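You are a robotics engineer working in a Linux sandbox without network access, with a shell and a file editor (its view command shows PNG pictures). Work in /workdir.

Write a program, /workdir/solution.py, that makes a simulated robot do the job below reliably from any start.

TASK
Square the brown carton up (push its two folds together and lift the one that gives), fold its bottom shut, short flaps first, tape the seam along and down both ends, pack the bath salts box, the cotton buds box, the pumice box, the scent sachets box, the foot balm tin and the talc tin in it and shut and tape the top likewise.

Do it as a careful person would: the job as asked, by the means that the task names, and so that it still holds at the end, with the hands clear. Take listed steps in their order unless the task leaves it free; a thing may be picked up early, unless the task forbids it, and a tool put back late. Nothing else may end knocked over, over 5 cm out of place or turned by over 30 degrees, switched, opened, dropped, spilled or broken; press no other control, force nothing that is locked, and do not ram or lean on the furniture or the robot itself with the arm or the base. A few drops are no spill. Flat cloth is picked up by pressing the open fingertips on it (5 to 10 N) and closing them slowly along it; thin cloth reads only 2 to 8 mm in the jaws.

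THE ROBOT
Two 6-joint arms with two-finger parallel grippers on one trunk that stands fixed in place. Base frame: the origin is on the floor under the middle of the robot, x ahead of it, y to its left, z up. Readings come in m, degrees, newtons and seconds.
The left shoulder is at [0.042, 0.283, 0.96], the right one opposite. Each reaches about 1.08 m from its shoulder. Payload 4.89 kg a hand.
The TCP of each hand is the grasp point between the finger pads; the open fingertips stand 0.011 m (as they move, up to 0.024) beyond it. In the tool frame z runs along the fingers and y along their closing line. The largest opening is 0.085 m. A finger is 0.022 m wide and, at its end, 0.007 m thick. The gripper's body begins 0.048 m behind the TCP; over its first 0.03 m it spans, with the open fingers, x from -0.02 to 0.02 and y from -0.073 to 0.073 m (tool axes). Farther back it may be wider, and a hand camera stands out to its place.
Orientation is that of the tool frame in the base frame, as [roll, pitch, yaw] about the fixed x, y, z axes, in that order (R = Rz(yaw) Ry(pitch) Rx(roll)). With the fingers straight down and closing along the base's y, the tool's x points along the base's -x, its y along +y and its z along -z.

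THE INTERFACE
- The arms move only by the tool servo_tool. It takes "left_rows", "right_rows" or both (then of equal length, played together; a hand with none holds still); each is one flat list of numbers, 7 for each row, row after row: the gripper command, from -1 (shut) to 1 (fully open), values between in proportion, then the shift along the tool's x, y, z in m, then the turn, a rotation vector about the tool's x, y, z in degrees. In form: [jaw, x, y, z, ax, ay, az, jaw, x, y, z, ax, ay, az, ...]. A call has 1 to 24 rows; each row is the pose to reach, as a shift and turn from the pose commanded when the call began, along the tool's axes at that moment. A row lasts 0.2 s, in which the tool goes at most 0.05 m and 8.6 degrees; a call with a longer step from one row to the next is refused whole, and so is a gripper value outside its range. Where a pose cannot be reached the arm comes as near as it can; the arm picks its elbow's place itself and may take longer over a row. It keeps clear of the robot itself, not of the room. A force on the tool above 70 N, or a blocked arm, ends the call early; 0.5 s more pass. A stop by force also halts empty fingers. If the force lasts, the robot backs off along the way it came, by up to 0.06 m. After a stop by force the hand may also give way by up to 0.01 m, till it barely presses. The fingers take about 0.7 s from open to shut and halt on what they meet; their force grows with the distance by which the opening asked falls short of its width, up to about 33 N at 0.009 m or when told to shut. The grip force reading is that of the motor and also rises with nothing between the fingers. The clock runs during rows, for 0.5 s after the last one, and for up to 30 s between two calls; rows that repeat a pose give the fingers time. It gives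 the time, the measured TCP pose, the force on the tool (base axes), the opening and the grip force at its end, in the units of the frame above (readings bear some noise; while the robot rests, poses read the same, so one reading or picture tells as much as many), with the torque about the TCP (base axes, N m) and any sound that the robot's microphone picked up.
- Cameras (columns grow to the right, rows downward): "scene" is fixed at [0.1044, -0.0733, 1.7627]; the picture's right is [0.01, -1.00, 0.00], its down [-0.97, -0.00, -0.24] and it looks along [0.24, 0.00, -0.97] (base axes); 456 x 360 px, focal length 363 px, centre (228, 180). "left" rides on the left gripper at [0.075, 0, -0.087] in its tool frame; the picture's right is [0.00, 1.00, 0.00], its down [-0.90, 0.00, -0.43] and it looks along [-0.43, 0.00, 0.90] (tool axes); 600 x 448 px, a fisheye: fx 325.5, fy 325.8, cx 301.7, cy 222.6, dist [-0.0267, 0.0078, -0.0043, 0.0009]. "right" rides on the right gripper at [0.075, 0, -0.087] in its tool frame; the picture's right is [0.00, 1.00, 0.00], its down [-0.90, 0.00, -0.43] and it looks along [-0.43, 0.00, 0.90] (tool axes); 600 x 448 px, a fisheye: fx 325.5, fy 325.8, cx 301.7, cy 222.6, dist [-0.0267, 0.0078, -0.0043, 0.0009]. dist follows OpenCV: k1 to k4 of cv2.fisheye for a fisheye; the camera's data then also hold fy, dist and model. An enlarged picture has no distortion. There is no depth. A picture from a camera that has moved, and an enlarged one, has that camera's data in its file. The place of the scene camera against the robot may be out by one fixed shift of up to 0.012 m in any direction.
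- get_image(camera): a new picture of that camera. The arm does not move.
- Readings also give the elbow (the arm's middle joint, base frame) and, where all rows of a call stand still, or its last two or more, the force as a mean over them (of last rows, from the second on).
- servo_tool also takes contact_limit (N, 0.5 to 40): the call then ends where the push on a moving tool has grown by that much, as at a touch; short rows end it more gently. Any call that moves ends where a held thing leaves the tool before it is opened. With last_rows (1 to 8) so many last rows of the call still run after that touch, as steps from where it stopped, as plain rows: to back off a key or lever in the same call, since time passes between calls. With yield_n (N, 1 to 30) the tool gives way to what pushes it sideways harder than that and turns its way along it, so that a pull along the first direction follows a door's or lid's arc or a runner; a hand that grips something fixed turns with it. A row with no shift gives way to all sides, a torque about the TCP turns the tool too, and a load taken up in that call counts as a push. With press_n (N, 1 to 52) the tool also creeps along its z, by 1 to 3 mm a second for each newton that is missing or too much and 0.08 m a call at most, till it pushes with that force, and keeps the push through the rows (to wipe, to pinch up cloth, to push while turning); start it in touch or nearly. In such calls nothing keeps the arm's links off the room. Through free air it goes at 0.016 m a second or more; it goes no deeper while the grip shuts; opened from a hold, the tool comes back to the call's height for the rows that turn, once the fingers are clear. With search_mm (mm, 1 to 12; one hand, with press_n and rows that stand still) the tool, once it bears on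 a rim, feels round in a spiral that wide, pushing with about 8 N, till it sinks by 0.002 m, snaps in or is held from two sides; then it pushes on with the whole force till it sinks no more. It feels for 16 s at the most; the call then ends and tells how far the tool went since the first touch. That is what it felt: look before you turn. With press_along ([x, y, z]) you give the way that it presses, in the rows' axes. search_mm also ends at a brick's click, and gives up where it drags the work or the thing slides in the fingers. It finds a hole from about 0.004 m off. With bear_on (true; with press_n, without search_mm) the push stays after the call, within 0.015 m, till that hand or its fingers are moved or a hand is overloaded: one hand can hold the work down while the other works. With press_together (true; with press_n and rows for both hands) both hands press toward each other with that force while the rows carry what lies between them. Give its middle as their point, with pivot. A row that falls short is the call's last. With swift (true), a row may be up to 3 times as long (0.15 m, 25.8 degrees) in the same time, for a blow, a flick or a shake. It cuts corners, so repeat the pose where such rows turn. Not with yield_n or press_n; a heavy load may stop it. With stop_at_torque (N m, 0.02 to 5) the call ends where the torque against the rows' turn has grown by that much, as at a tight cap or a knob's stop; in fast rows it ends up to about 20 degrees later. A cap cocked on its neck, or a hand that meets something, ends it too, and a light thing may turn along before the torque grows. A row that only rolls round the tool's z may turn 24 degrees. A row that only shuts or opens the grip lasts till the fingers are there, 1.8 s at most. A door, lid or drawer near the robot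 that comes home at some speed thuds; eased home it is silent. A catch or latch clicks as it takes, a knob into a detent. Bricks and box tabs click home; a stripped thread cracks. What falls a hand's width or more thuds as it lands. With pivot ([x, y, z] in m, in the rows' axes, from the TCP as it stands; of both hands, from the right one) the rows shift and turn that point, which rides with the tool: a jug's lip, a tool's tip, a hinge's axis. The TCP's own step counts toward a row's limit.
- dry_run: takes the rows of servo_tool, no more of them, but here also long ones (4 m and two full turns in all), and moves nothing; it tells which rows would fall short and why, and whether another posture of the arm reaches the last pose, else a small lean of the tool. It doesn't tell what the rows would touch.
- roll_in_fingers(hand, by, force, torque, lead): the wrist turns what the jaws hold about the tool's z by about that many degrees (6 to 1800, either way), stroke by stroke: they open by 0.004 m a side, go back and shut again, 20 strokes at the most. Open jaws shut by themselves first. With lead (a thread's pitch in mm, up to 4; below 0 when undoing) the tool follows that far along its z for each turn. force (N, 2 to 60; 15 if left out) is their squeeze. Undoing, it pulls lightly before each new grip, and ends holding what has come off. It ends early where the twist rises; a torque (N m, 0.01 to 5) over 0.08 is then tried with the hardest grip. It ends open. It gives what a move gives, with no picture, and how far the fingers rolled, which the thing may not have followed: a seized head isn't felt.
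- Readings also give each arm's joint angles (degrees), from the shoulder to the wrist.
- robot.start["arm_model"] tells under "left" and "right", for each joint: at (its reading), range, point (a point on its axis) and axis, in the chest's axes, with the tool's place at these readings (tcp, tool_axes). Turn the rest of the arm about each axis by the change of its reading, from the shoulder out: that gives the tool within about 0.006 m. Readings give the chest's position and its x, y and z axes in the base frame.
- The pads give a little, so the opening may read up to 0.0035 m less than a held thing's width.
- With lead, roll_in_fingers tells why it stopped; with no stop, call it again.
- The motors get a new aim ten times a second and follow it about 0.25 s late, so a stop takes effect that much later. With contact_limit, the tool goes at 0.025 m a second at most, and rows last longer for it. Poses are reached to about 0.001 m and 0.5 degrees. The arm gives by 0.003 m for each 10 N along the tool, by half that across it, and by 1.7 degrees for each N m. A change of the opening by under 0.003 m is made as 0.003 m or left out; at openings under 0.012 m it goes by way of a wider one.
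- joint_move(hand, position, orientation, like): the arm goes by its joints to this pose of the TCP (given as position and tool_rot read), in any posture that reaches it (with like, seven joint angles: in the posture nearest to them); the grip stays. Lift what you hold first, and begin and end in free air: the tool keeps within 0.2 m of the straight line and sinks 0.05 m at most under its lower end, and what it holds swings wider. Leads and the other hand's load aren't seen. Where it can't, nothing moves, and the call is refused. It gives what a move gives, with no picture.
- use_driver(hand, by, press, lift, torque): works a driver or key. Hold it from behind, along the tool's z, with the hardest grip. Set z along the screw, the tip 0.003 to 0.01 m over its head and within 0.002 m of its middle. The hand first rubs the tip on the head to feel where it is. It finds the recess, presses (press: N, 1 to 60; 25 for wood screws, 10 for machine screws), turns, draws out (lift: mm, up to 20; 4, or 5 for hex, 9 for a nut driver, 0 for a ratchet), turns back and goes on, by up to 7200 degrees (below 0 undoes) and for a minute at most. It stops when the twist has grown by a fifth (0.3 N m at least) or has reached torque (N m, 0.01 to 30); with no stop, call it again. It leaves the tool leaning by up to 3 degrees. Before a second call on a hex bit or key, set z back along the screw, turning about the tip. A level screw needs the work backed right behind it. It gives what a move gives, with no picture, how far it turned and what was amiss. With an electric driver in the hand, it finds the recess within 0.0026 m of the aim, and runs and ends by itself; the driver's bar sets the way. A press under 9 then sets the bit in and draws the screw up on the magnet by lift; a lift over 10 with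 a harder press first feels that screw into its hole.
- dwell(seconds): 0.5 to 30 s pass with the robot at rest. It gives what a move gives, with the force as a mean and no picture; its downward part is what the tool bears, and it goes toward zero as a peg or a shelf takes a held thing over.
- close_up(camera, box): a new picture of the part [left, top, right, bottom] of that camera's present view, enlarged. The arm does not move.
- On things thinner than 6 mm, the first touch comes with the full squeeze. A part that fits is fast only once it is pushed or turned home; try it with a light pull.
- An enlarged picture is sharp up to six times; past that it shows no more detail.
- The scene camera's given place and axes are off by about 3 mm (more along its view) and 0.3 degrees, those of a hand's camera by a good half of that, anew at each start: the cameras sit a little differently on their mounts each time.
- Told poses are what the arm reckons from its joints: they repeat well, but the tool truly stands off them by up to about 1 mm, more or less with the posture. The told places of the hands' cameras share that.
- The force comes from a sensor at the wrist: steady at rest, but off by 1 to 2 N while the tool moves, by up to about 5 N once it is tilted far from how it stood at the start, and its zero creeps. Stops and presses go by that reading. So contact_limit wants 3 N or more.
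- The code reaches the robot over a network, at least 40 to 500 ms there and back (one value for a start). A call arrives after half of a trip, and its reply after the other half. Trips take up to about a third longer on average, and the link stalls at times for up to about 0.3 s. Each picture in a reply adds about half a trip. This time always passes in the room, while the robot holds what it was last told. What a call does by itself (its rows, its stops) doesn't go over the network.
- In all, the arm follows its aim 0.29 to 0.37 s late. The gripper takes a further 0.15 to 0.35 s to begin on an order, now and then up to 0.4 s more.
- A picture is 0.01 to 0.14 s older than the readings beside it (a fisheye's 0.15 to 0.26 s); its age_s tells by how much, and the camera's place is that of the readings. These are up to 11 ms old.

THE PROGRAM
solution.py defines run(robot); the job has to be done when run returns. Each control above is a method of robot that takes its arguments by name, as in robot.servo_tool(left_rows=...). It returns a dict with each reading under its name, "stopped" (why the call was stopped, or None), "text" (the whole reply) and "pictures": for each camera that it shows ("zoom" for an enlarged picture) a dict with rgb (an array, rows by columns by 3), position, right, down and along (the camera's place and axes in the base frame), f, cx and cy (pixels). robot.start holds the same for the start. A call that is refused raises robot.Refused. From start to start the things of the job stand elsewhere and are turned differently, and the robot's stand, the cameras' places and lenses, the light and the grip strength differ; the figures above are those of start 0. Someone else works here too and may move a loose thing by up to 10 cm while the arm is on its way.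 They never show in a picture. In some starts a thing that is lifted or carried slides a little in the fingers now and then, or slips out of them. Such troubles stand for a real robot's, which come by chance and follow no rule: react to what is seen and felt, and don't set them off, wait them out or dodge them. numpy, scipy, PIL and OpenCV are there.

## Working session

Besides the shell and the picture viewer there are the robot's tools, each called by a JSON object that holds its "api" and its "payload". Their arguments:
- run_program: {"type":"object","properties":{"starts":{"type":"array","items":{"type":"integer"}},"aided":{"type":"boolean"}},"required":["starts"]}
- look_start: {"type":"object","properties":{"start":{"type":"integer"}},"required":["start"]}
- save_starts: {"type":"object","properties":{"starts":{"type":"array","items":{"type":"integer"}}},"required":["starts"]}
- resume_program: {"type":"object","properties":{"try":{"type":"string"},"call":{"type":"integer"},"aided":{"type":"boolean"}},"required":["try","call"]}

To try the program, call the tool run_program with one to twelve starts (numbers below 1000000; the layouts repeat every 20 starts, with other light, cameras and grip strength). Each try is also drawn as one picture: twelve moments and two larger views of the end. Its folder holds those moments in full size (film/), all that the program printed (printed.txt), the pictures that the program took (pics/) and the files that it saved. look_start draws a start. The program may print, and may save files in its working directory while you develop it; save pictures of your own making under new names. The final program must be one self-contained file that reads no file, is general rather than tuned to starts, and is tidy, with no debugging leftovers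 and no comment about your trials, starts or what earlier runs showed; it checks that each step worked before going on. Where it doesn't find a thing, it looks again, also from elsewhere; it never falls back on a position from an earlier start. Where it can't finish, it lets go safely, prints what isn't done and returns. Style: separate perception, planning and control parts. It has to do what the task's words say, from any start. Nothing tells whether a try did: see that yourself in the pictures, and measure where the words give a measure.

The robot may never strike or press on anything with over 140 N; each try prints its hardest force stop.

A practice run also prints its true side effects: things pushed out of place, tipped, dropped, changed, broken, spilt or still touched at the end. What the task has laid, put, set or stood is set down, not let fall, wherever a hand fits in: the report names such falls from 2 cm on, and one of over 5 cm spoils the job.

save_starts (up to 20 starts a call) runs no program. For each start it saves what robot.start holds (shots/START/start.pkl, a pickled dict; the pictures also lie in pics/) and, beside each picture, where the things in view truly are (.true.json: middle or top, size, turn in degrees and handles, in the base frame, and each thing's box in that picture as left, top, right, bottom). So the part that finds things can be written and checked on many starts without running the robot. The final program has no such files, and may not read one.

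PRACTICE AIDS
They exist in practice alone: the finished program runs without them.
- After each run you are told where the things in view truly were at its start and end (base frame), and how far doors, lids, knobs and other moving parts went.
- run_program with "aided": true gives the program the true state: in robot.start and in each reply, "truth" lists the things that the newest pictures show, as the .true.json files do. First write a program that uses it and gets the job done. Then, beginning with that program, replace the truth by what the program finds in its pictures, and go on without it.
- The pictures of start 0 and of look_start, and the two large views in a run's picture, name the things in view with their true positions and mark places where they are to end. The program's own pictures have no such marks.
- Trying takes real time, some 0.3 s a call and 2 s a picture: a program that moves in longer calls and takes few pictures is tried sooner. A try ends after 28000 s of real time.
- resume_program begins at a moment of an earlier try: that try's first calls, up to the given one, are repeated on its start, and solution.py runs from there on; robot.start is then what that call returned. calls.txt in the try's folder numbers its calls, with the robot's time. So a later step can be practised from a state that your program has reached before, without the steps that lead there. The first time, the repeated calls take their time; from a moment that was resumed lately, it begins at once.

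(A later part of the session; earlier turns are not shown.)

```bash
cd /workdir && cat src/s5_moves.py
```

```text
# ======================================================================================
# Planning: the hand poses of each step, in the frame of the thing worked on
# ======================================================================================

Key = namedtuple("Key", "tool opening")

# One way to do a step. phases is a list of lists of rows; a row gives a Key for one hand or both.
# bends tells for each hand which way its wrist is bent, load what the left hand holds.
Option = namedtuple("Option", "phases bends style load", defaults=(None, None))
UNBENT = {"left": 1, "right": 1}


def fingertips(point, back, camera_side, opening):
    """The hand with the middle of its fingertips at point, its wrist toward back."""
    z = -unit(back)
    x = unit(camera_side - z * (camera_side @ z))
    return Key(pose(point - z * finger_length(opening), np.column_stack([x, np.cross(z, x), z])), opening)


def leaning(out, angle):
    """The upright leant toward a level direction, and that direction dipped by as much."""
    return Z * cos(angle) + out * sin(angle), out * cos(angle) - Z * sin(angle)


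def moved(key, shift=0 * Z, opening=None):
    return Key(pose(shift) @ key.tool, key.opening if opening is None else opening)


def raised(row, height):
    return {hand: moved(key, height * Z) for hand, key in row.items()}


def within(frame, rows):
    return [{hand: Key(frame @ key.tool, key.opening) for hand, key in row.items()} for row in rows]


# ---- The flat carton

CREASE = np.array([HALF_WIDTH - HALF_LENGTH, 0, CARD])      # between the two lower panels

# The angles of the long and the short lower panel to the board, and the squeeze on each fold.
# The creases spring back, so the carton is bent well past square.
SQUARING = stages((0, 2, 0, 0.0035), (4, 10, 0, 0.003), (6, 22, 0, 0.001), (4, 30, 5, 0.001), (5, 33, 20, 0.001),
                  (7, 35, 40, 0.001), (4, 38, 52, 0.001), (6, 42, 68, 0.001), (6, 45, 85, 0.001), (2, 46, 89, 0.001))
LOWERING = stages((0, 46, 89, 0.001), (7, 38, 70, 0.001), (9, 20, 70, 0.001), (7, 6, 72, 0.001), (2, 3, 66, 0))


def drag_options(shift):
    """One hand pressed on the flat carton slides it: ready, touch, slide, leave."""
    options = []
    for hand, camera in product(HANDS, (X, -X)):
        start = fingertips(CREASE + 2 * CARD * Z, Z, camera, 0.051)
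        keys = moved(start, 0.04 * Z), start, moved(start, shift), moved(start, shift + 0.04 * Z)
        options.append(Option([[{hand: key}] for key in keys], {hand: 1}))
    return options


def squaring_option(hands):
    """The first hand takes the fold that gives: ready, beside, push, lift, lower, leave."""
    def row(long_angle, short_angle, squeeze):
        giving = CREASE + 2 * HALF_LENGTH * (X * cos(long_angle) + Z * sin(long_angle))
        other = CREASE + 2 * HALF_WIDTH * (Z * sin(short_angle) - X * cos(short_angle))
        outward = unit(giving - other) * (CARD * sin((long_angle + short_angle) / 2) - squeeze)
        keys = []
        for fold, end, angle, below in ((giving + outward, X, short_angle, 0.0025), (other - outward, -X, long_angle, 0.0015)):
            back, out = leaning(end, max(0.0, angle - 70))
            keys.append(fingertips(fold + 0.011 * out - below * back, back, out, 0.051))
        return dict(zip(hands, keys))

    beside, lowered = row(0.3, 0, -0.011), row(*LOWERING[-1])
    leave = [{hand: moved(lowered[hand], (out, 0, up)) for hand, (out, up) in zip(hands, shifts)}
             for shifts in (((0.015, 0), (-0.04, 0)), ((0.015, 0.06), (-0.06, 0.01)), ((0.015, 0.15), (-0.06, 0.06)))]
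    return Option([[raised(beside, 0.06)], [beside], [row(0.3, 0, SQUARING[0][2])],
                   [row(*values) for values in SQUARING], [row(*values) for values in LOWERING], leave], UNBENT)


# ---- Carrying and turning the carton

def carrying(start, end, share, lift=0.0):
    """The carton's frame on its way between two resting places, which may lie a quarter roll apart."""
    first, last, roll = start.frame(), end.frame(), end.roll - start.roll
    frame = blend(first, last, share)
    if roll:
        frame[2, 3] = BOARD_Z + start.height() * cos(90 * share) + end.height() * sin(90 * share)
    return pose(lift * Z) @ frame @ turned(X, roll * share)


Clasp = namedtuple("Clasp", "roll lean camera bend")


def clasp(hand, style, gap):
    """A hand's fingertips on the middle of its end wall, in the carton's frame."""
    out = -SIDE[hand] * X
    back, under = (turned(X, style.roll)[:3, :3] @ way for way in leaning(out, style.lean))
    return fingertips(out * (HALF_LENGTH + CARD + gap) + 0.011 * under, back, style.camera * under, 0.055)


def clasp_option(styles, roll=0):
    """In the frame of a carton that has been rolled since it was clasped: ready, beside, in touch."""
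    def row(gap):
        return within(turned(X, roll), [{hand: clasp(hand, style, gap) for hand, style in styles.items()}])[0]

    return Option([[raised(row(0.035), 0.05)], [row(0.03)], [row(0)]], {hand: style.bend for hand, style in styles.items()}, styles)


def carry_option(start, end, styles, squeeze=0.0025, count=2):
    """In the base frame: ready, beside, clasp, carry in a number of rows, set down, let go, leave."""
    def at(share, lift=0.0):
        return within(carrying(start, end, share, lift), [{hand: clasp(hand, style, -squeeze) for hand, style in styles.items()}])

    first, last = clasp_option(styles), clasp_option(styles, end.roll - start.roll)
    carry = [at(share, 0.006)[0] for share in np.linspace(0, 1, count + 1)]
    return first._replace(phases=[within(start.frame(), phase) for phase in first.phases[:2]] + [at(0), carry, at(1)]
                          + [within(end.frame(), phase) for phase in last.phases[1::-1]])


def clasp_styles(carton, roll, hand):
    """The ways in which a hand can clasp the carton, clear of its flaps, to roll it by some angle."""
    walls = carried(np.linalg.inv(carton.frame()), surface(carton.faces()))
    styles = [Clasp(tilt - roll / 2, lean, camera, bend) for bend in (1, -1) for tilt in (0, -15, 15, -30, 30, -45, 45)
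              for lean, camera in ((38, 1), (48, -1), (28, 1), (55, 1), (65, -1))]
    return [style for style in styles if ball_gap(carried(clasp(hand, style, 0).tool, hand_balls(0.055)[:-12]), walls) > 0.006]


# ---- The flaps. These poses are given in the carton's mouth frame.

def flap_axes(out, angle):
    """The direction from a flap's crease to its edge, and that of its outer face."""
    return leaning(out, -angle)


def short_flaps_option(skew, deepest):
    """Both hands square the carton by its short flaps and fold them: ready, beside, fold, leave."""
    def row(angle, gap=0.0, turn=0.0):
        keys = {}
        for hand in HANDS:
            end = -SIDE[hand] * X
            out = turned(Z, turn)[:3, :3] @ end
            (along, normal), (back, side) = flap_axes(out, angle), leaning(out, 25)
            point = end * HALF_LENGTH - SHORT_DROP * Z + 0.062 * along + normal * (CARD / 2 + gap + 0.011 * abs(side @ normal))
            keys[hand] = fingertips(point, back, side, 0.0595)
        return keys

    fold = stages((0, 0, 0.01, skew), (2, 0, 0, skew), (3, 3, 0, skew), (4, 6, 0, 0), (round(deepest / 5), deepest, 0, 0))
    leave = [row(angle) for angle in np.arange(deepest, 55, -10)] + [raised(row(55, 0.01), 0.06)]
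    return Option([[raised(row(0, 0.025, skew), 0.05)], [row(0, 0.025, skew)], [row(*values) for values in fold], leave], UNBENT)


def long_flaps_option(pincher, first, keep_camera, push_camera, bend):
    """One hand keeps the short flaps down while the other folds a long flap by its end; the first
    then pushes the second long flap and presses both: ready, keep, pinch, fold, cross over, push,
    let go, press, leave. Its fingers barely span the short flaps, so they catch one after the other.
    """
    keeper, end = HANDS[pincher == "left"], -SIDE[pincher] * X

    def keep(height, shift=0.0, lean=0):
        point = -0.022 * first * Y + height * Z - shift * end
        return {keeper: fingertips(point, leaning(-end, lean)[0], keep_camera * Y, MOST_OPEN)}

    def pinch(angle, away=0.0, opening=0.0):
        along, normal = flap_axes(first * Y, angle)
        back = along * cos(60) + end * sin(60)
        centre = first * HALF_WIDTH * Y + normal * CARD / 2 + 0.061 * along + 0.103 * end + away * back
        return {pincher: fingertips(centre - finger_length(opening) * back, back, end, opening)}

    def push(angle, gap=0.0, up=0.0):
        along, normal = flap_axes(-first * Y, angle)
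        point = -first * (HALF_WIDTH - 0.02) * Y + 0.055 * along + normal * (CARD + gap) + up * Z - 0.01 * end
        return {keeper: fingertips(point, Z, push_camera * X, 0.04)}

    above, over = keep(0.1)[keeper], push(0, 0.015, 0.045)[keeper]
    cross = [{keeper: Key(blend(above.tool, over.tool, share), over.opening)} for share in (0.5, 1)]
    return Option([
        [{**keep(0.1, 0.007, 16), **pinch(0, 0.07, 0.04)}],
        [{**keep(0.06, 0.007, 16), **pinch(0, 0, 0.04)}, keep(0.028, 0.007, 16), keep(0.026, -0.006, 16), keep(0.012, -0.004), keep(-0.007)],
        [pinch(0)],
        [pinch(angle) for angle in range(5, 71, 5)],
        [keep(0.1)] + cross + [push(0, 0.015)],
        [push(0, 0.007)] + [push(angle) for angle in range(0, 71, 5)],
        [pinch(70, 0, 0.013)] * 3 + [pinch(70, 0.07, 0.013)],
        [push(angle) for angle in (75, 80, 85, 88, 90)],
        [push(90, 0, 0.08)]], {pincher: bend, keeper: 1}, (pincher, keeper))


LONG_FLAPS_OPTIONS = [long_flaps_option(*style) for style in product(HANDS, *[(1, -1)] * 4)]


# ---- The tape. Strokes run from the right hand's end to the left hand's; these poses are given in
# the mouth frame turned round, so that x runs with the stroke.

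STROKE = turned(Z, 180)
STROKE_BEND, GUN_TIP = -1, 65
WALL_AT, TOP_AT = HALF_LENGTH + CARD + ROLLER_RADIUS, CARD + ROLLER_RADIUS    # the roller's middle in touch
LEG, WALL_TOP, TOP_START, HAND_OVER, TOP_END = 0.056, -0.014, -0.099, -0.055, 0.107
START_SLOPE, TOP_SLOPE, LATE_SLOPE, END_SLOPE = 48, 63, 75, 159
GIVE_ALONG, GIVE_ACROSS = 0.0003, 0.002    # m/N at the roller, along and across its line to the grip
GUN_BALLS = np.array([(x, GUN_GRIP[1], 0, 0.017) for x in np.linspace(-0.14, -0.04, 5)]
                     + [(*(GUN_ROLL + 0.028 * (X * cos(a) + Y * sin(a))), 0.032) for a in range(0, 360, 60)]
                     + [(0.1, -0.03, 0, 0.03), (0.128, -0.04, 0, 0.029)])

# The roller's way: along, height, slope. Round a corner it goes clear, as it would catch in the creases.
FIRST_WALL = stages((0, -WALL_AT, -LEG, START_SLOPE), (2, -WALL_AT, -0.005, START_SLOPE))
FIRST_CORNER = stages((0, -WALL_AT - 0.004, -0.003, START_SLOPE), (2, -WALL_AT - 0.003, 0.012, 54), (2, 0.005 - WALL_AT, 0.021, 60),
                      (2, TOP_START, TOP_AT + 0.007, TOP_SLOPE))
EARLY_SEAM = stages((0, TOP_START, TOP_AT, TOP_SLOPE), (2, HAND_OVER, TOP_AT, TOP_SLOPE))
LATE_SEAM = stages((0, HAND_OVER, TOP_AT, TOP_SLOPE), (6, 0.092, TOP_AT, 74), (1, TOP_END, TOP_AT, LATE_SLOPE))
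SECOND_CORNER = stages((0, 0.109, TOP_AT + 0.004, 78), (4, 0.121, TOP_AT + 0.002, 105), (4, WALL_AT + 0.006, 0.005, 130),
                       (4, WALL_AT + 0.006, WALL_TOP, END_SLOPE))
SECOND_WALL = stages((0, WALL_AT, WALL_TOP, END_SLOPE), (2, WALL_AT, -LEG, END_SLOPE))
TEARING = stages((0, WALL_AT + 0.005, -LEG, END_SLOPE), (4, WALL_AT + 0.03, -LEG, 135), (5, WALL_AT + 0.08, 0.03, 125))


def gun_in_hand(lean):
    """The gun's frame in the axes of a hand that took its handle, leaning toward the handle's end."""
    back, side = leaning(-X, lean)
    return np.linalg.inv(fingertips(GUN_GRIP - finger_length(0) * back, back, side, 0).tool)


def gun_options(in_hand, frame):
    """For a gun that rests in a frame, given in that frame: ready, at the handle, tipped, lifted.

    The pads cannot hold the gun level by its handle, so it is tipped on its rim before it leaves the board.
    """
    def row(opening, height=0.0, share=0.0, yaw=0, back=0.0):
        tipped = placed(*(GUN_GRIP - share * back * X), share * yaw) @ turned(X, -share * GUN_TIP) @ pose(-GUN_GRIP)
        height += max(0.0, -GUN_LEVEL - apply(tipped, [GUN_RIM])[0, 2])
        return {"left": Key(pose(height * Z) @ tipped @ np.linalg.inv(in_hand), opening)}

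    if upright(frame):
        ways = (0, 0), (25, 0), (25, 0.06), (50, 0), (50, 0.06), (25, 0.11), (50, 0.09), (70, 0.06), (50, 0.15), (-40, 0), (100, 0), (-80, 0)
        ends = [[[row(0.0, 0.0, share, *way) for share in np.linspace(0, 1, 16)], [row(0.0, 0.07, 1, *way)]] for way in ways]
    else:
        ends = [[[row(0.0)], [{"left": moved(row(0.0)["left"], 0.07 * frame[2, :3])}]]]
    return [Option([[row(0.055, 0.07)], [row(0.055)], *end], {"left": bend}, None, carried(in_hand, GUN_BALLS))
            for bend in (1, -1) for end in ends]


def gun_axes(slope):
    """slope is the angle by which the gun points below the direction of the stroke."""
    return np.column_stack([X * cos(slope) - Z * sin(slope), -X * sin(slope) - Z * cos(slope), Y])


def rolling(in_hand, along, height, slope, push=0 * Z):
    """The left hand with the gun's roller at a place on the seam's plane, pushing with a force."""
    gun = pose(X * along + Z * height, gun_axes(slope)) @ pose(-GUN_ROLLER)
    return {"left": Key(pose(gun_give(slope) @ push) @ gun @ np.linalg.inv(in_hand), 0.0)}


def gun_give(slope):
    """How far the hand must go past the touch for each newton of push."""
    lever = gun_axes(slope) @ unit(GUN_ROLLER - GUN_GRIP)
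    return GIVE_ACROSS * np.eye(3) + (GIVE_ALONG - GIVE_ACROSS) * np.outer(lever, lever)


def holding(along, across, heading, lean, camera, opening):
    """The right hand with the lowest edges of its fingertips on the shut flaps."""
    back, side = leaning(X * cos(heading) + Y * sin(heading), lean)
    return fingertips(np.array([along, across, CARD]) - 0.011 * side, back, camera * side, opening)


def taping_parts(in_hand):
    """Options for the gun's whole way, for the hand that holds both flaps down at first, and for
    the hand that holds the carton from beside the tape once that keeps them shut.
    """
    def gun(*places):
        return [rolling(in_hand, *place) for place in places]

    def helped(keys, rows):
        clear = [key for key in keys if box_gap(carried(key.tool, hand_balls(key.opening)[:-12]), [shut]) > 0.008]
        return [Option([[{**rows[0], "right": moved(key, 0.07 * Z)}], [{"right": moved(key, -0.007 * Z)}]] + [[row] for row in rows[1:]],
                       {"left": STROKE_BEND, "right": bend}, key, load) for key in clear for bend in (1, -1)]

    load, shut = carried(in_hand, GUN_BALLS), Box(pose(-0.1 * Z), np.array([HALF_LENGTH + CARD, HALF_WIDTH + CARD, 0.1 + CARD]))
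    before = gun((-WALL_AT - 0.03, -LEG, START_SLOPE), *FIRST_CORNER[::2], EARLY_SEAM[-1])
    after = before[-1:] + gun(LATE_SEAM[3], *SECOND_CORNER[::4], TEARING[0], TEARING[-1])
    holders = [holding(along + 0.04 * sin(heading), 0, heading, lean, camera, 0.082)
               for heading, along, lean, camera in product((0, -25, -45, -126), (0.06, 0.096), (0, 20, 35, 45), (1, -1))]
    braces = [holding(along, -0.067, heading, lean, camera, 0.013)
              for along, heading, lean, camera in product((-0.04, 0.03), (-60, -90, -120), (35, 50, 65), (1, -1))]
    return ([Option([[row] for row in before + after], {"left": STROKE_BEND}, None, load)],
            helped(holders, before), helped(braces, after))


# ---- The goods

HOVER = 0.01        # from this height a thing is set down by touch
Slot = namedtuple("Slot", "side place entry level")


def good_balls(name):
    length, width, height = GOODS[name].size
    return np.array([(x * (length - height) / 2, y * (width - height) / 2, height / 2, 0.7 * height) for x in (1, -1) for y in (1, -1)])


def good_grip(name, lean, camera):
    """A hand round a good's width, in the good's frame."""
    _, width, height = GOODS[name].size
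    back, side = leaning(X, lean)
    return fingertips((height - 0.022 + 0.007 * abs(sin(lean))) * Z, back, camera * side, width)


def pick_option(hand, grip, yaw, spare):
    """In the good's frame, with the fingers wider than it by spare: ready, round it, lifted."""
    key = Key(turned(Z, yaw) @ grip.tool, grip.opening + spare)
    return Option([[{hand: moved(key, height * Z)}] for height in (0.07, 0, 0.07)], {hand: 1}, grip)


def slot(name, packed):
    """Where a good goes after those packed so far.

    The first two stacks stand against the end walls, and the way in keeps off these.
    """
    order = list(dict.fromkeys(GOODS[each].stack for each in (*packed, name)))
    lengths = [max(good.size[0] for good in GOODS.values() if good.stack == stack) for stack in order]
    index = order.index(GOODS[name].stack)
    side = (-1, 1, 0)[index]
    place = side * (HALF_LENGTH - lengths[index] / 2) if side else (lengths[0] - lengths[1]) / 2
    level = sum(GOODS[each].size[2] for each in packed if GOODS[each].stack == GOODS[name].stack)
    return Slot(side, place, place - side * (0.015 if len(order) < 3 else 0.006), CARD - HALF_HEIGHT + level)


def place_options(name, hand, packed):
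    """In the carton's frame: ready, low, over its place, leave."""
    walls = [Box(pose(side * (half + 0.05) * axis + FLAP / 2 * Z), (0.15, 0.15, HALF_HEIGHT + FLAP / 2) - 0.1 * axis)
             for side in (1, -1) for half, axis in ((HALF_LENGTH - 0.002, X), (HALF_WIDTH, Y))]
    _, place, entry, level = slot(name, packed)
    low, top = level + HOVER, HALF_HEIGHT + FLAP + 0.03
    options = []
    for lean, camera in product(range(-36, 37, 12), (1, -1)):
        grip = good_grip(name, lean, camera)
        keys = [moved(grip, (x, 0, z)) for x, z in ((entry, top), (entry, low), (place, low), (place, top))]
        way = np.linspace(keys[3].tool, moved(keys[2], -HOVER * Z).tool, 6)
        if box_gap(carried(way, hand_balls(0.055)), walls).min() > 0.004:
            options.append(Option([[{hand: key}] for key in keys], {hand: 1}, grip))
    return options


# ---- Things that have fallen

def toppling_options(name, frame):
    """In the base frame, a fingertip lays down a thing that stands on its side: ready, beside, push, leave."""
    if name == GUN:
        middle, thickness, height = GUN_ROLL, 2 * GUN_LEVEL, 0.033
    else:
        thickness = GOODS[name].size[2]
        middle, height = thickness / 2 * Z, np.abs(frame[2, :3]) @ GOODS[name].size / 2 - 0.009
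    way, options = -frame[:3, 2], []
    for hand, camera in product(HANDS, (np.cross(Z, way), np.cross(way, Z))):
        touch = fingertips(apply(frame, [middle])[0] + height * Z - (thickness / 2 + 0.007) * way, Z, camera, 0.0)
        shifts = 0.06 * Z - 0.015 * way, -0.015 * way, thickness * way, thickness * way + 0.06 * Z
        options.append(Option([[{hand: moved(touch, shift)}] for shift in shifts], {hand: 1}))
    return options
```

```bash
cd /workdir && cat src/s7_rig.py && sed -n 305,335p src/s8_job.py && cat dev/drop.py
```

```text
# ======================================================================================
# Control: the robot
# ======================================================================================

ROW_SHIFT, ROW_TURN, ROWS_A_CALL = 0.04, 8.0, 24
PARKED = np.array([-30.0, -15, 80, 65, 90, -30])       # joint angles: high up, beside the work


class Rig:
    """The robot's controls in terms of keys, with its latest readings."""

    def __init__(self, robot):
        self.robot, self.reading = robot, robot.start
        self.loads, self.on_edge = dict.fromkeys(HANDS), False
        self.aim = {hand: Key(self.tool(hand), self.opening(hand)) for hand in HANDS}

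    def tool(self, hand):
        return pose(self.reading[hand + "_position"], Rotation.from_euler("xyz", self.reading[hand + "_tool_rot"], degrees=True).as_matrix())

    def joints(self, hand):
        return np.delete(self.reading[hand + "_joint angles"], 2)

    def force(self, hand):
        return np.array(self.reading[hand + "_ft_force"])

    def opening(self, hand):
        return min(self.reading[hand + "_opening"], MOST_OPEN)

    def holds(self, hand):
        return self.reading[hand + "_grasp_force"] > 6 and self.opening(hand) > 0.012

    def arm(self, hand):
        return Arm(hand, self.joints(hand)[None], self.opening(hand), self.loads[hand])

    def free_share(self, hand, shift):
        """How much of a shift a hand can make before its arm comes too near to the other."""
        shares = np.linspace(0, 1, 11)
        tools = np.array([pose(share * shift) for share in shares]) @ self.tool(hand)
        joints = inverse(hand, tools, np.sign(self.joints(hand)[4]))
        gaps = Arm(hand, joints, self.opening(hand), self.loads[hand]).gap(self.arm(HANDS[hand == "left"]))
        return shares[np.argmin(np.append(gaps >= min(gaps[0], 0) - 0.002, False)) - 1]

    def settle(self, *hands):
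        """Take the poses as read for the commanded ones."""
        for hand in hands:
            self.aim[hand] = Key(self.tool(hand), self.aim[hand].opening)

    def send(self, rows, **limits):
        """One call. Gives why it ended early, if so."""
        numbers = {hand + "_rows": [float(value) for row in rows for value in (
            2 * row[hand].opening / MOST_OPEN - 1, *np.concatenate(difference(self.aim[hand].tool, row[hand].tool)))] for hand in rows[0]}
        self.reading = self.robot.servo_tool(**numbers, **limits)
        self.aim.update(rows[-1])
        stop = self.reading["stopped"] or ("out of reach" if "hand out of reach" in self.reading["text"] else None)
        if stop:
            self.settle(*HANDS)
        return stop

    def paced(self, rows, step, rest):
        """Fill in rows so that none is longer than step, and add some at rest."""
        state = {hand: self.aim[hand] for hand in HANDS if any(hand in row for row in rows)}
        filled = []
        for row in rows:
            row = {**state, **row}
            count = max(max(np.divide(apart(state[hand].tool, row[hand].tool), (step, ROW_TURN))) for hand in row)
            filled += [{hand: Key(blend(state[hand].tool, row[hand].tool, share), row[hand].opening) for hand in row}
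                       for share in np.linspace(0, 1, int(count) + 2)[1:]]
            state = row
        return filled + [state] * rest

    def play(self, rows, step=ROW_SHIFT, rest=0, touch=None):
        """Go through rows. With touch, end where the hands meet that force, and tell if they did."""
        limits = {"contact_limit": touch} if touch else {}
        waiting = self.paced(rows, step, rest)
        while waiting:
            sent, waiting = waiting[:ROWS_A_CALL], waiting[ROWS_A_CALL:]
            stop = self.send(sent, **limits)
            if not stop:
                continue
            lost = re.search(r"row (\d+) \((\w+) hand\): the held thing left", stop)
            if lost and self.loads[lost[2]] is None:        # a hand that only pressed on something left it
                waiting = self.paced(sent[int(lost[1]) - 1:] + waiting, step, 0)
            elif touch and "changed" in stop:
                return True
            else:
                raise (OutOfReach if "out of reach" in self.reading["text"] else Setback)(stop)
        return False

    def grip(self, hand, opening):
        self.play([{hand: moved(self.aim[hand], opening=opening)}], rest=3)

    def bear(self, hand, force):
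        """Press down with a hand and leave it pressing; force is as the wrist reads it."""
        along = (self.aim[hand].tool[:3, :3].T @ -Z).tolist()
        self.send([{hand: self.aim[hand]}] * 12, press_n=float(force), press_along=along, bear_on=True)
        self.settle(hand)

    def back_off(self, hand, shift):
        """Take a hand out of touch; empty fingers open a little as they go."""
        self.settle(hand)
        opening = min(self.aim[hand].opening + 0.005 * (self.loads[hand] is None), MOST_OPEN)
        self.play([{hand: moved(self.aim[hand], opening=opening)}] * 2 + [{hand: moved(self.aim[hand], shift, opening)}], step=0.02, rest=2)
        self.settle(hand)

    def travel(self, goals, boxes, openings=None, board=None):
        """Go through free air to joint angles; a hand that holds something keeps its grip."""
        openings = {hand: key.opening if self.loads[hand] is not None else (openings or {}).get(hand, key.opening)
                    for hand, key in self.aim.items()}
        widths = {hand: max(openings[hand], self.opening(hand)) for hand in HANDS}
        for _ in range(5):
            start = np.array([self.joints(hand) for hand in HANDS])
            goal = np.array([goals.get(hand, self.joints(hand)) for hand in HANDS])
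            path = Router(start, goal, widths, self.loads, self.on_edge, boxes, board).route()
            if self.follow(path, {hand: openings[hand] for hand in goals}):
                return self.settle(*goals)
        raise Setback("the arms do not follow their route")

    def follow(self, path, openings):
        """Run along a path of postures; tell whether the joints kept to it."""
        tools = {hand: forward(hand, path[:, HANDS.index(hand)])[0] for hand in openings}
        marks = [0]
        for index in range(1, len(path)):
            beyond = min(index + 1, len(path) - 1)
            lengths = [np.divide(apart(way[marks[-1]], way[beyond]), (ROW_SHIFT, ROW_TURN)).max() for way in tools.values()]
            if index == beyond or max(lengths + [span(path[marks[-1]], path[beyond]).max() / 0.08]) > 1:
                marks.append(index)
        # A wrist may miss its way through the straight posture, so a call ends soon after that.
        crossed = 3 + np.flatnonzero(np.diff(np.sign(path[marks, :, 4]), axis=0).any(-1))
        for part in (leg[first:first + ROWS_A_CALL - 4] for leg in np.split(marks[1:], crossed)
                     for first in range(0, len(leg), ROWS_A_CALL - 4)):
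            rows = [{hand: Key(tools[hand][index], openings[hand]) for hand in tools} for index in part]
            try:
                self.play(rows, step=1.2 * ROW_SHIFT, rest=2 * (part[-1] == marks[-1]))
            except OutOfReach:
                return False
            if span(path[part[-1]], [self.joints(hand) for hand in HANDS]).max() > 0.06:
                return False
        return True

    def picture(self, camera):
        return self.robot.get_image(camera=camera)["pictures"][camera]

    def view(self, camera, board):
        return View(self.picture(camera), np.concatenate([self.arm(hand).balls[0] for hand in HANDS]), board)


class Roller:
    """Guides the roller of the held gun by feel. Places are given as along, height and slope in a stroke's frame."""

    def __init__(self, rig, frame, in_hand):
        self.rig, self.frame, self.in_hand = rig, frame, in_hand
        self.offset = 0 * Z     # how far the faces lie from where they were thought to be
        self.free = None        # what the wrist reads just off the face

    def go(self, places, push=0 * Z, rest=0, touch=15):
        rows = within(self.frame @ pose(self.offset), [rolling(self.in_hand, *place, push) for place in places])
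        if self.rig.play(rows, 0.01, rest, touch):
            raise Setback("the roller catches")
        if self.rig.opening("left") > HANDLE_WIDTH + 0.003:
            raise Setback("the gun turns in the fingers")

    def land(self, place, push):
        """Come up to a face, not quite in touch."""
        self.offset = self.offset - 0.006 * unit(push)
        self.go([place], rest=3)
        self.free, self.offset = self.rig.force("left"), self.offset + 0.003 * unit(push)

    def press(self, places, push):
        """Roll along a face, setting the push right at each place."""
        way, force = unit(push), np.linalg.norm(push)
        for place in places:
            for _ in range(8):
                self.go([place], push, rest=3)
                missing = force - (self.free - self.rig.force("left")) @ self.frame[:3, :3] @ way
                pried = self.rig.opening("left") > HANDLE_WIDTH + 0.0007
                if -2 < missing < 1.2 + pried:
                    break
                self.offset = self.offset + way * np.clip(missing * way @ gun_give(place[2]) @ way, -0.003, 0.003)
            else:
                raise Setback("the roller does not meet the carton")



    def waiting(self):
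        return [name for name in GOODS if name not in self.packed]

    def packing_step(self):
        waiting = self.waiting()
        elbow_room = [Box(box.frame, box.half + (0.08, 0.08, 0)) for name in waiting for box in rigid_boxes(name, self.scene.frames[name])]
        parts = [place_options(name, "right", self.packed + waiting[:index]) for index, name in enumerate(waiting)]
        return Step(pose(), parts, self.scene.boxes(CARTON) + elbow_room)

    def turning_step(self, carton, sense):
        end = carton._replace(roll=carton.roll + sense)
        parts = [[carry_option(carton, end, {hand: style}) for style in clasp_styles(carton, sense, hand)] for hand in HANDS]
        return Step(np.linalg.inv(carton.frame()), parts, self.scene.boxes(CARTON))

    def make_way(self, steps):
        """Shift the carton if the first of the coming steps lacks room where it stands."""
        carton, scene = self.scene.carton, self.scene
        room = step_room([carton], steps[0])[0]
        if room < ENOUGH:
            _, place, styles = plan_carry(carton, carton, steps, scene.board, scene.boxes(CARTON), max(0.0, room + 0.003))
            if place:
                self.carry(place, styles)

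    # ---- The steps

    def survey(self):
        self.scene.survey()
        self.fit_gun_grip()

    def square(self):

def _run(self):
    rig, sc = self.rig, self.scene
    self.attempt(self.survey); self.attempt(self.square)
    rng = np.random.default_rng(int(sc.board[0, 3] * 1e4))
    def away(hand, ys, tilt):
        for _ in range(300):
            t = rig.tool(hand); goal = apply(sc.board, [(rng.uniform(-0.08, 0.08), rng.uniform(*ys), rng.uniform(0.14, 0.24))])[0]
            t = pose(goal, (turned(Z, rng.uniform(-70, 70)) @ t @ tilt())[:3, :3])
            q = inverse(hand, t, np.sign(rig.joints(hand)[4]))
            arm = Arm(hand, q[None], 0.03, rig.loads[hand])
            if min(arm.own_room(), level_room(arm.balls), box_gap(arm.balls, sc.boxes())) > 0.02 and abs(q[4]) > 20:
                return rig.travel({hand: q}, sc.boxes())
    def drop_gun(k):
        self.find_gun(); self.take_gun()
        if k == 1:
            g = rig.aim["left"].tool @ self.gun_grip
            g = pose(apply(sc.board, [(-0.02, 0.31, 0.075)])[0], (sc.board @ turned(Z, rng.uniform(-10, 20)) @ turned(X, -76))[:3, :3])
            rig.play([{"left": Key(g @ np.linalg.inv(self.gun_grip), 0.0)}], touch=10)
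        else:
            away("left", (0.25, 0.3), lambda: turned(Z, rng.uniform(-45, 10)))
        held = self.held; self.let_go(0.085); rig.play([{"left": moved(rig.aim["left"], -0.09 * rig.tool("left")[:3, 2])}])
        self.held = held; log("DROPPED gun")
    def drop_good():
        name = list(GOODS)[rng.integers(6)]; width = GOODS[name].size[1]
        sc.locate(name)
        opts = [pick_option("right", good_grip(name, 0, c), y, 0.012) for c in (1, -1) for y in (0, 180)]
        pick = self.pick_option(sc.frames[name], opts, without=[name])
        _, at, up = self.approach(pick, sc.frames[name]); rig.play(at, step=0.02); rig.grip("right", width - 0.004)
        self.take_up(name, "right", carried(np.linalg.inv(pick.style.tool), good_balls(name)), lambda: None)
        rig.play([{"right": moved(rig.aim["right"], 0.07 * Z)}])
        away("right", (-0.2, -0.16), lambda: turned(Y, rng.uniform(-25, 25)) @ turned(X, rng.uniform(-25, 25)))
        rig.grip("right", width + 0.01); rig.grip("right", 0.0); log("DROPPED", name)
    for k in range(3):
        if self.attempt(lambda: drop_gun(k)) or self.attempt(self.restore_gun): break
        log("RESTORED")
Job.run = _run
```

```bash
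cd /workdir && sed -n 284,306p src/s8_job.py && cat tmp/ed.py && grep -n "def turned" -A4 src/s1_geom.py && grep -n "def surface" -A10 src/s4_arm.py && grep -n "pick_option(" src/s8_job.py dev/*.py
```

```text
        hand, self.held = self.held.hand, None
        self.rig.loads[hand], self.rig.on_edge = None, False
        self.rig.grip(hand, opening)

    def put_down(self, opening, rise):
        """Lower what is held till it is felt to stand, let go and rise."""
        rig, hand = self.rig, self.held.hand
        rig.play([{hand: moved(rig.aim[hand], -2 * HOVER * Z)}], step=0.002, touch=3.5)
        self.let_go(opening)
        rig.play([{hand: moved(rig.aim[hand], rise * Z)}], step=0.02)

    # ---- What the coming steps need

    def deepest_fold(self):
        """How far the short flaps can be bent in, so that they spring back no more than need be."""
        return 112 if self.packed else 142

    def closing_steps(self):
        boxes = self.scene.boxes(CARTON, *(GOODS if self.scene.carton.bottom[1] else ()))
        return [Step(MOUTH, [[short_flaps_option(0, self.deepest_fold())]], boxes), Step(MOUTH, [LONG_FLAPS_OPTIONS], boxes),
                Step(MOUTH @ STROKE, taping_parts(self.gun_grip), boxes)]

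    def waiting(self):
def sub(p,a,b,n=1):
    s=open(p).read(); assert s.count(a)>=1,(p,a); open(p,'w').write(s.replace(a,b) if n==0 else s.replace(a,b,n))
def cut(p,a,b,new):
    s=open(p).read(); i=s.index(a); j=s.index(b,i); open(p,'w').write(s[:i]+new+s[j:])
S1,S2,S3,S4,S5,S6,S7,S8=['/workdir/src/'+f for f in 's1_geom.py s2_things.py s3_see.py s4_arm.py s5_moves.py s6_plan.py s7_rig.py s8_job.py'.split()]
43:def turned(axis, degrees):
44-    return pose(axes=Rotation.from_rotvec(np.radians(degrees) * axis).as_matrix())
45-
46-
47-def placed(x, y, z, yaw):
```

```bash
cd /workdir && cat src/s4_arm.py && cat src/s1_geom.py
```

```text
# ======================================================================================
# Planning: the arms and what they must keep clear of
# ======================================================================================

SIDE = {"left": 1.0, "right": -1.0}
SHOULDER = {hand: np.array([0.06, 0.42 * side, 0.96]) for hand, side in SIDE.items()}
UPPER_ARM, FOREARM, WRIST_OFFSET, WRIST, HAND_LENGTH = 0.425, 0.3922, 0.1337, 0.100, 0.242
JOINT_LOW = np.array([-165.0, -90, 12, -62, -168, -172])
JOINT_HIGH = np.array([165.0, 108, 160, 269, 168, 172])
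LEAST_SWING = 10        # nearer to zero the wrist locks
MOST_OPEN = 0.085
LINK_MARGIN = 0.008     # the robot halts by itself before its links meet
TRUNK = [Box(pose((-0.12, 0, 0.4)), np.array([0.3, 0.7, 0.405])),       # deck
         Box(pose((-0.063, 0, 1.3)), np.array([0.035, 0.035, 0.5])),    # mast
         Box(pose((0, 0, 1.8)), np.array([0.2, 0.2, 0.1]))]             # scene camera


def finger_length(opening):
    """How far the fingertips stand beyond the TCP."""
    return np.interp(opening, [0, 0.0425, 0.051, 0.06, 0.073, MOST_OPEN], [0.0235, 0.0215, 0.0206, 0.0187, 0.0155, 0.011])


def forward(hand, joints):
    """Tool poses for rows of six joint angles, the links as (start, end, radius, balls), and a box round the upper arm."""
    side = SIDE[hand]
    pan, lift, elbow, pitch, swing, roll = np.moveaxis(joints, -1, 0)[..., None]
    out, across = X * cos(pan) - side * Y * sin(pan), Y * cos(pan) + side * X * sin(pan)
    upper, fore, wrist = (out * sin(a) + Z * cos(a) for a in (lift, lift + elbow, lift + elbow - pitch + 90))
    inward = -side * across
    shoulder = SHOULDER[hand] + 0 * out
    knee = shoulder + UPPER_ARM * upper
    wrist1 = knee + FOREARM * fore
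    wrist2 = wrist1 + WRIST_OFFSET * inward
    wrist3 = wrist2 + WRIST * wrist
    z = inward * cos(swing) + np.cross(across, wrist) * sin(swing)
    x = side * np.cross(z, wrist) * sin(roll) - wrist * cos(roll)
    links = (
        (shoulder, shoulder + 0.158 * inward, 0.06, 5),
        (shoulder + 0.138 * inward, shoulder + 0.138 * inward + 0.4 * upper, 0.05, 12),
        (knee + 0.027 * inward, knee + 0.147 * inward, 0.055, 4),
        (knee + 0.007 * inward + 0.01 * fore, wrist1 + 0.007 * inward, 0.039, 14),
        (wrist1 - 0.013 * inward, wrist1 + 0.127 * inward, 0.041, 6),
        (wrist2 - 0.01 * wrist, wrist2 + 0.11 * wrist, 0.041, 5),
        (wrist3 - 0.02 * z, wrist3 + 0.06 * z, 0.041, 4),
    )
    hull = pose((shoulder + knee) / 2 + 0.144 * inward, np.stack([upper, inward, np.cross(upper, inward)], -1))
    return pose(wrist3 + HAND_LENGTH * z, np.stack([x, np.cross(z, x), z], -1)), links, Box(hull, np.array([0.245, 0.086, 0.072]))


def inverse(hand, tools, bend=1):
    """Joint angles for tool poses, with the elbow up and the wrist bent either way; NaN if out of reach."""
    side, x, z = SIDE[hand], tools[..., :3, 0], tools[..., :3, 2]

    def dot(a, b):
        return (a * b).sum(-1)

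    centre = tools[..., :3, 3] - HAND_LENGTH * z - SHOULDER[hand]
    with np.errstate(invalid="ignore", divide="ignore"):
        heading = np.arctan2(centre[..., 1], centre[..., 0])
        heading = heading + side * np.arcsin(WRIST_OFFSET / np.linalg.norm(centre[..., :2], axis=-1))
        out = X * np.cos(heading)[..., None] + Y * np.sin(heading)[..., None]
        across = np.cross(Z, out)
        wrist = np.expand_dims(bend, -1) * unit(np.cross(z, across))
        reach, rise = dot(centre - WRIST * wrist, out), (centre - WRIST * wrist)[..., 2]
        elbow = np.arccos((reach ** 2 + rise ** 2 - UPPER_ARM ** 2 - FOREARM ** 2) / (2 * UPPER_ARM * FOREARM))
        lift = np.arctan2(reach, rise) - np.arctan2(FOREARM * np.sin(elbow), UPPER_ARM + FOREARM * np.cos(elbow))
        pitch = lift + elbow + np.pi / 2 - np.arctan2(dot(wrist, out), wrist[..., 2])
        swing = bend * np.arccos(-side * dot(across, z))
        roll = np.arctan2(side * dot(np.cross(z, wrist), x), -dot(wrist, x))
        joints = np.degrees(np.stack([-side * heading, lift, elbow, pitch, swing, roll], -1))
        joints[..., 3] = (joints[..., 3] + 76.5) % 360 - 76.5
    return joints


def joint_room(joints):
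    """What is left before a joint meets its limit; a degree counts as two millimetres."""
    return 0.002 * np.nan_to_num(np.minimum(joints - JOINT_LOW, JOINT_HIGH - joints).min(-1), nan=-90)


@lru_cache(maxsize=None)
def hand_balls(opening):
    """Balls (x, y, z, radius in tool axes) that cover a hand; the last twelve are its fingers."""
    half, tip = opening / 2, finger_length(opening)
    knuckle = np.array([np.interp(opening, [0, 0.05], [0.054, 0.061]),
                        np.interp(opening, [0, 0.05, MOST_OPEN], [-0.066, -0.079, -0.089])])
    link = np.linspace(knuckle, (half + 0.023, tip - 0.051), 3)
    balls = [(0, 0, -0.16, 0.039), (0, 0, -0.125, 0.039), (0.08, 0, -0.1, 0.021), (0.052, 0, -0.117, 0.01),
             (-0.04, 0, -0.095, 0.018), (-0.04, 0, -0.112, 0.018), (0, 0.02, -0.078, 0.021), (0, -0.02, -0.078, 0.021)]
    balls += [(x, side * y, z, 0.008) for x in (-0.008, 0.008) for side in (1, -1) for y, z in link]
    balls += [(x, side * (half + y), tip - back, r) for x in (-0.005, 0.005) for side in (1, -1)
              for y, back, r in ((0.0065, 0.034, 0.007), (0.0065, 0.019, 0.007), (0.004, 0.005, 0.005))]
    return np.array(balls)


def carried(frames, balls):
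    points = apply(frames, balls[..., :3])
    return np.concatenate([points, np.broadcast_to(balls[..., 3:], points.shape[:-1] + (1,))], -1)


def box_gap(balls, boxes):
    """Least gap between a set of balls and some boxes, for each row of balls."""
    gap = np.full(balls.shape[:-2], np.inf)
    for box in boxes:
        over = np.abs(apply(np.linalg.inv(box.frame), balls[..., :3])) - box.half
        distance = np.linalg.norm(np.maximum(over, 0), axis=-1) + np.minimum(over.max(-1), 0)
        gap = np.minimum(gap, (distance - balls[..., 3]).min(-1, initial=np.inf))
    return gap


def ball_gap(first, second):
    """Least gap between two sets of balls, for each row of them."""
    first, second = np.float32(first), np.float32(second)
    a, b = first[..., :3], second[..., :3]
    square = (a * a).sum(-1)[..., None] + (b * b).sum(-1)[..., None, :] - 2 * a @ np.swapaxes(b, -1, -2)
    return (np.sqrt(np.maximum(square, 0)) - first[..., 3:] - second[..., None, :, 3]).min((-1, -2))


class Arm:
    """One arm in a number of postures, as balls. A load is given as balls in the tool's axes."""

    def __init__(self, hand, joints, openings, load=None):
        tools, links, self.hull = forward(hand, np.nan_to_num(joints))
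        self.joints, self.tools = joints, tools
        self.links = np.concatenate([
            np.insert(np.moveaxis(np.linspace(start, end, count), 0, -2), 3, radius + LINK_MARGIN, -1)
            for start, end, radius, count in links], -2)
        self.end = carried(tools, np.array([hand_balls(round(opening, 3)) for opening in np.ravel(openings).tolist()]))
        self.body = np.concatenate([self.links, self.end[:, :-12]], -2)
        if load is not None:
            self.end = np.concatenate([self.end, carried(tools, load)], -2)
        self.balls = np.concatenate([self.links, self.end], -2)
        self.wide = carried(tools, hand_balls(MOST_OPEN))

    def gap(self, other):
        """The robot itself takes its fingers for open and its upper arms for boxes."""
        gaps = [ball_gap(self.balls, other.balls)]
        for one, two in ((self, other), (other, self)):
            gaps += [ball_gap(one.wide, two.links), box_gap(one.links[:, 17:], [two.hull]), box_gap(one.wide, [two.hull]) - LINK_MARGIN]
        return np.minimum.reduce(gaps)

    def own_room(self):
        """Clearance from its joints' limits, from itself and from the trunk."""
        return np.minimum.reduce([
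            joint_room(self.joints),
            ball_gap(self.end, self.links[:, :35]) + LINK_MARGIN,
            ball_gap(self.links[:, 35:], self.links[:, :13]),
            box_gap(self.balls[:, 17:], TRUNK)])


def level_room(balls):
    """Clearance from the level of the board."""
    return (balls[..., 2] - balls[..., 3]).min(-1) - BOARD_Z


def behind(board, frames):
    """The space behind the work, where the leaflet leans. It is left alone, but for where a good stands in it."""
    places = [y for frame in frames for x, y in [(np.linalg.inv(board) @ frame)[:2, 3]] if x > BOARD_HALF[0] and y < 0]
    ends = np.array([max(places, default=-0.52) + 0.06, 0.2])
    middle, half = board @ pose(ends.mean() * Y), np.ptp(ends) / 2
    return [Box(middle @ pose((0.2425, 0, 0.1245)) @ turned(Y, 27) @ pose(0.04 * X), np.array([0.04, half, 0.149])),
            Box(middle @ pose((0.38, 0, 0.122)), np.array([0.07, half, 0.135]))]


"""Square up a flat carton, shut and tape its bottom, pack six goods, shut and tape its top.

Parts: geometry, the things, perception, planning (arm model, hand poses, choices) and control.
Lengths are in metres, angles in degrees, forces in newtons. A pose is a 4 x 4 matrix.
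"""
import re
from collections import namedtuple
from contextlib import suppress
from copy import copy
from functools import lru_cache
from itertools import groupby, product

import cv2
import numpy as np
from scipy.spatial.transform import Rotation

# ======================================================================================
# Geometry
# ======================================================================================

X, Y, Z = np.eye(3)
HANDS = ("left", "right")


def unit(v):
    return v / np.linalg.norm(v, axis=-1, keepdims=True)


def sin(degrees):
    return np.sin(np.radians(degrees))


def cos(degrees):
    return np.cos(np.radians(degrees))


def pose(position=(0, 0, 0), axes=np.eye(3)):
    result = np.zeros(np.shape(axes)[:-2] + (4, 4))
    result[..., :3, :3], result[..., :3, 3], result[..., 3, 3] = axes, position, 1
    return result


def turned(axis, degrees):
    return pose(axes=Rotation.from_rotvec(np.radians(degrees) * axis).as_matrix())


def placed(x, y, z, yaw):
    return pose((x, y, z)) @ turned(Z, yaw)


def yaw_of(frame):
    return np.degrees(np.arctan2(frame[1, 0], frame[0, 0]))


def apply(frame, points):
    return np.asarray(points) @ np.swapaxes(frame[..., :3, :3], -1, -2) + frame[..., None, :3, 3]


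def difference(start, end):
    """Shift and rotation vector that lead from one pose to another, in the axes of the first."""
    step = np.linalg.inv(start) @ end
    return step[..., :3, 3], Rotation.from_matrix(step[..., :3, :3]).as_rotvec(degrees=True)


def blend(start, end, share):
    shift, spin = difference(start, end)
    return start @ pose(shift * share, Rotation.from_rotvec(spin * share, degrees=True).as_matrix())


def apart(first, second):
    """Distance and angle between two poses."""
    return tuple(np.linalg.norm(part, axis=-1) for part in difference(first, second))


def outline(faces, count=10):
    """Points along the edges of some four-sided faces."""
    shares = np.linspace(0.02, 0.98, count)[:, None]
    return faces[:, :, None] * (1 - shares) + np.roll(faces, -1, 1)[:, :, None] * shares


def surface(faces):
    """Points all over some faces, as balls of no size."""
    edges = outline(faces, 7)
    points = np.linspace(edges[:, 0], edges[:, 2, ::-1], 5).reshape(-1, 3)
    return np.insert(points, 3, 0, -1)


def stages(*marks):
    """Rows that run evenly through marks, each given as (number of rows to get there, values...)."""
    rows = [np.array(marks[0][1:], float)]
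    for count, *values in marks[1:]:
        rows += list(np.linspace(rows[-1], values, count + 1)[1:])
    return rows
```

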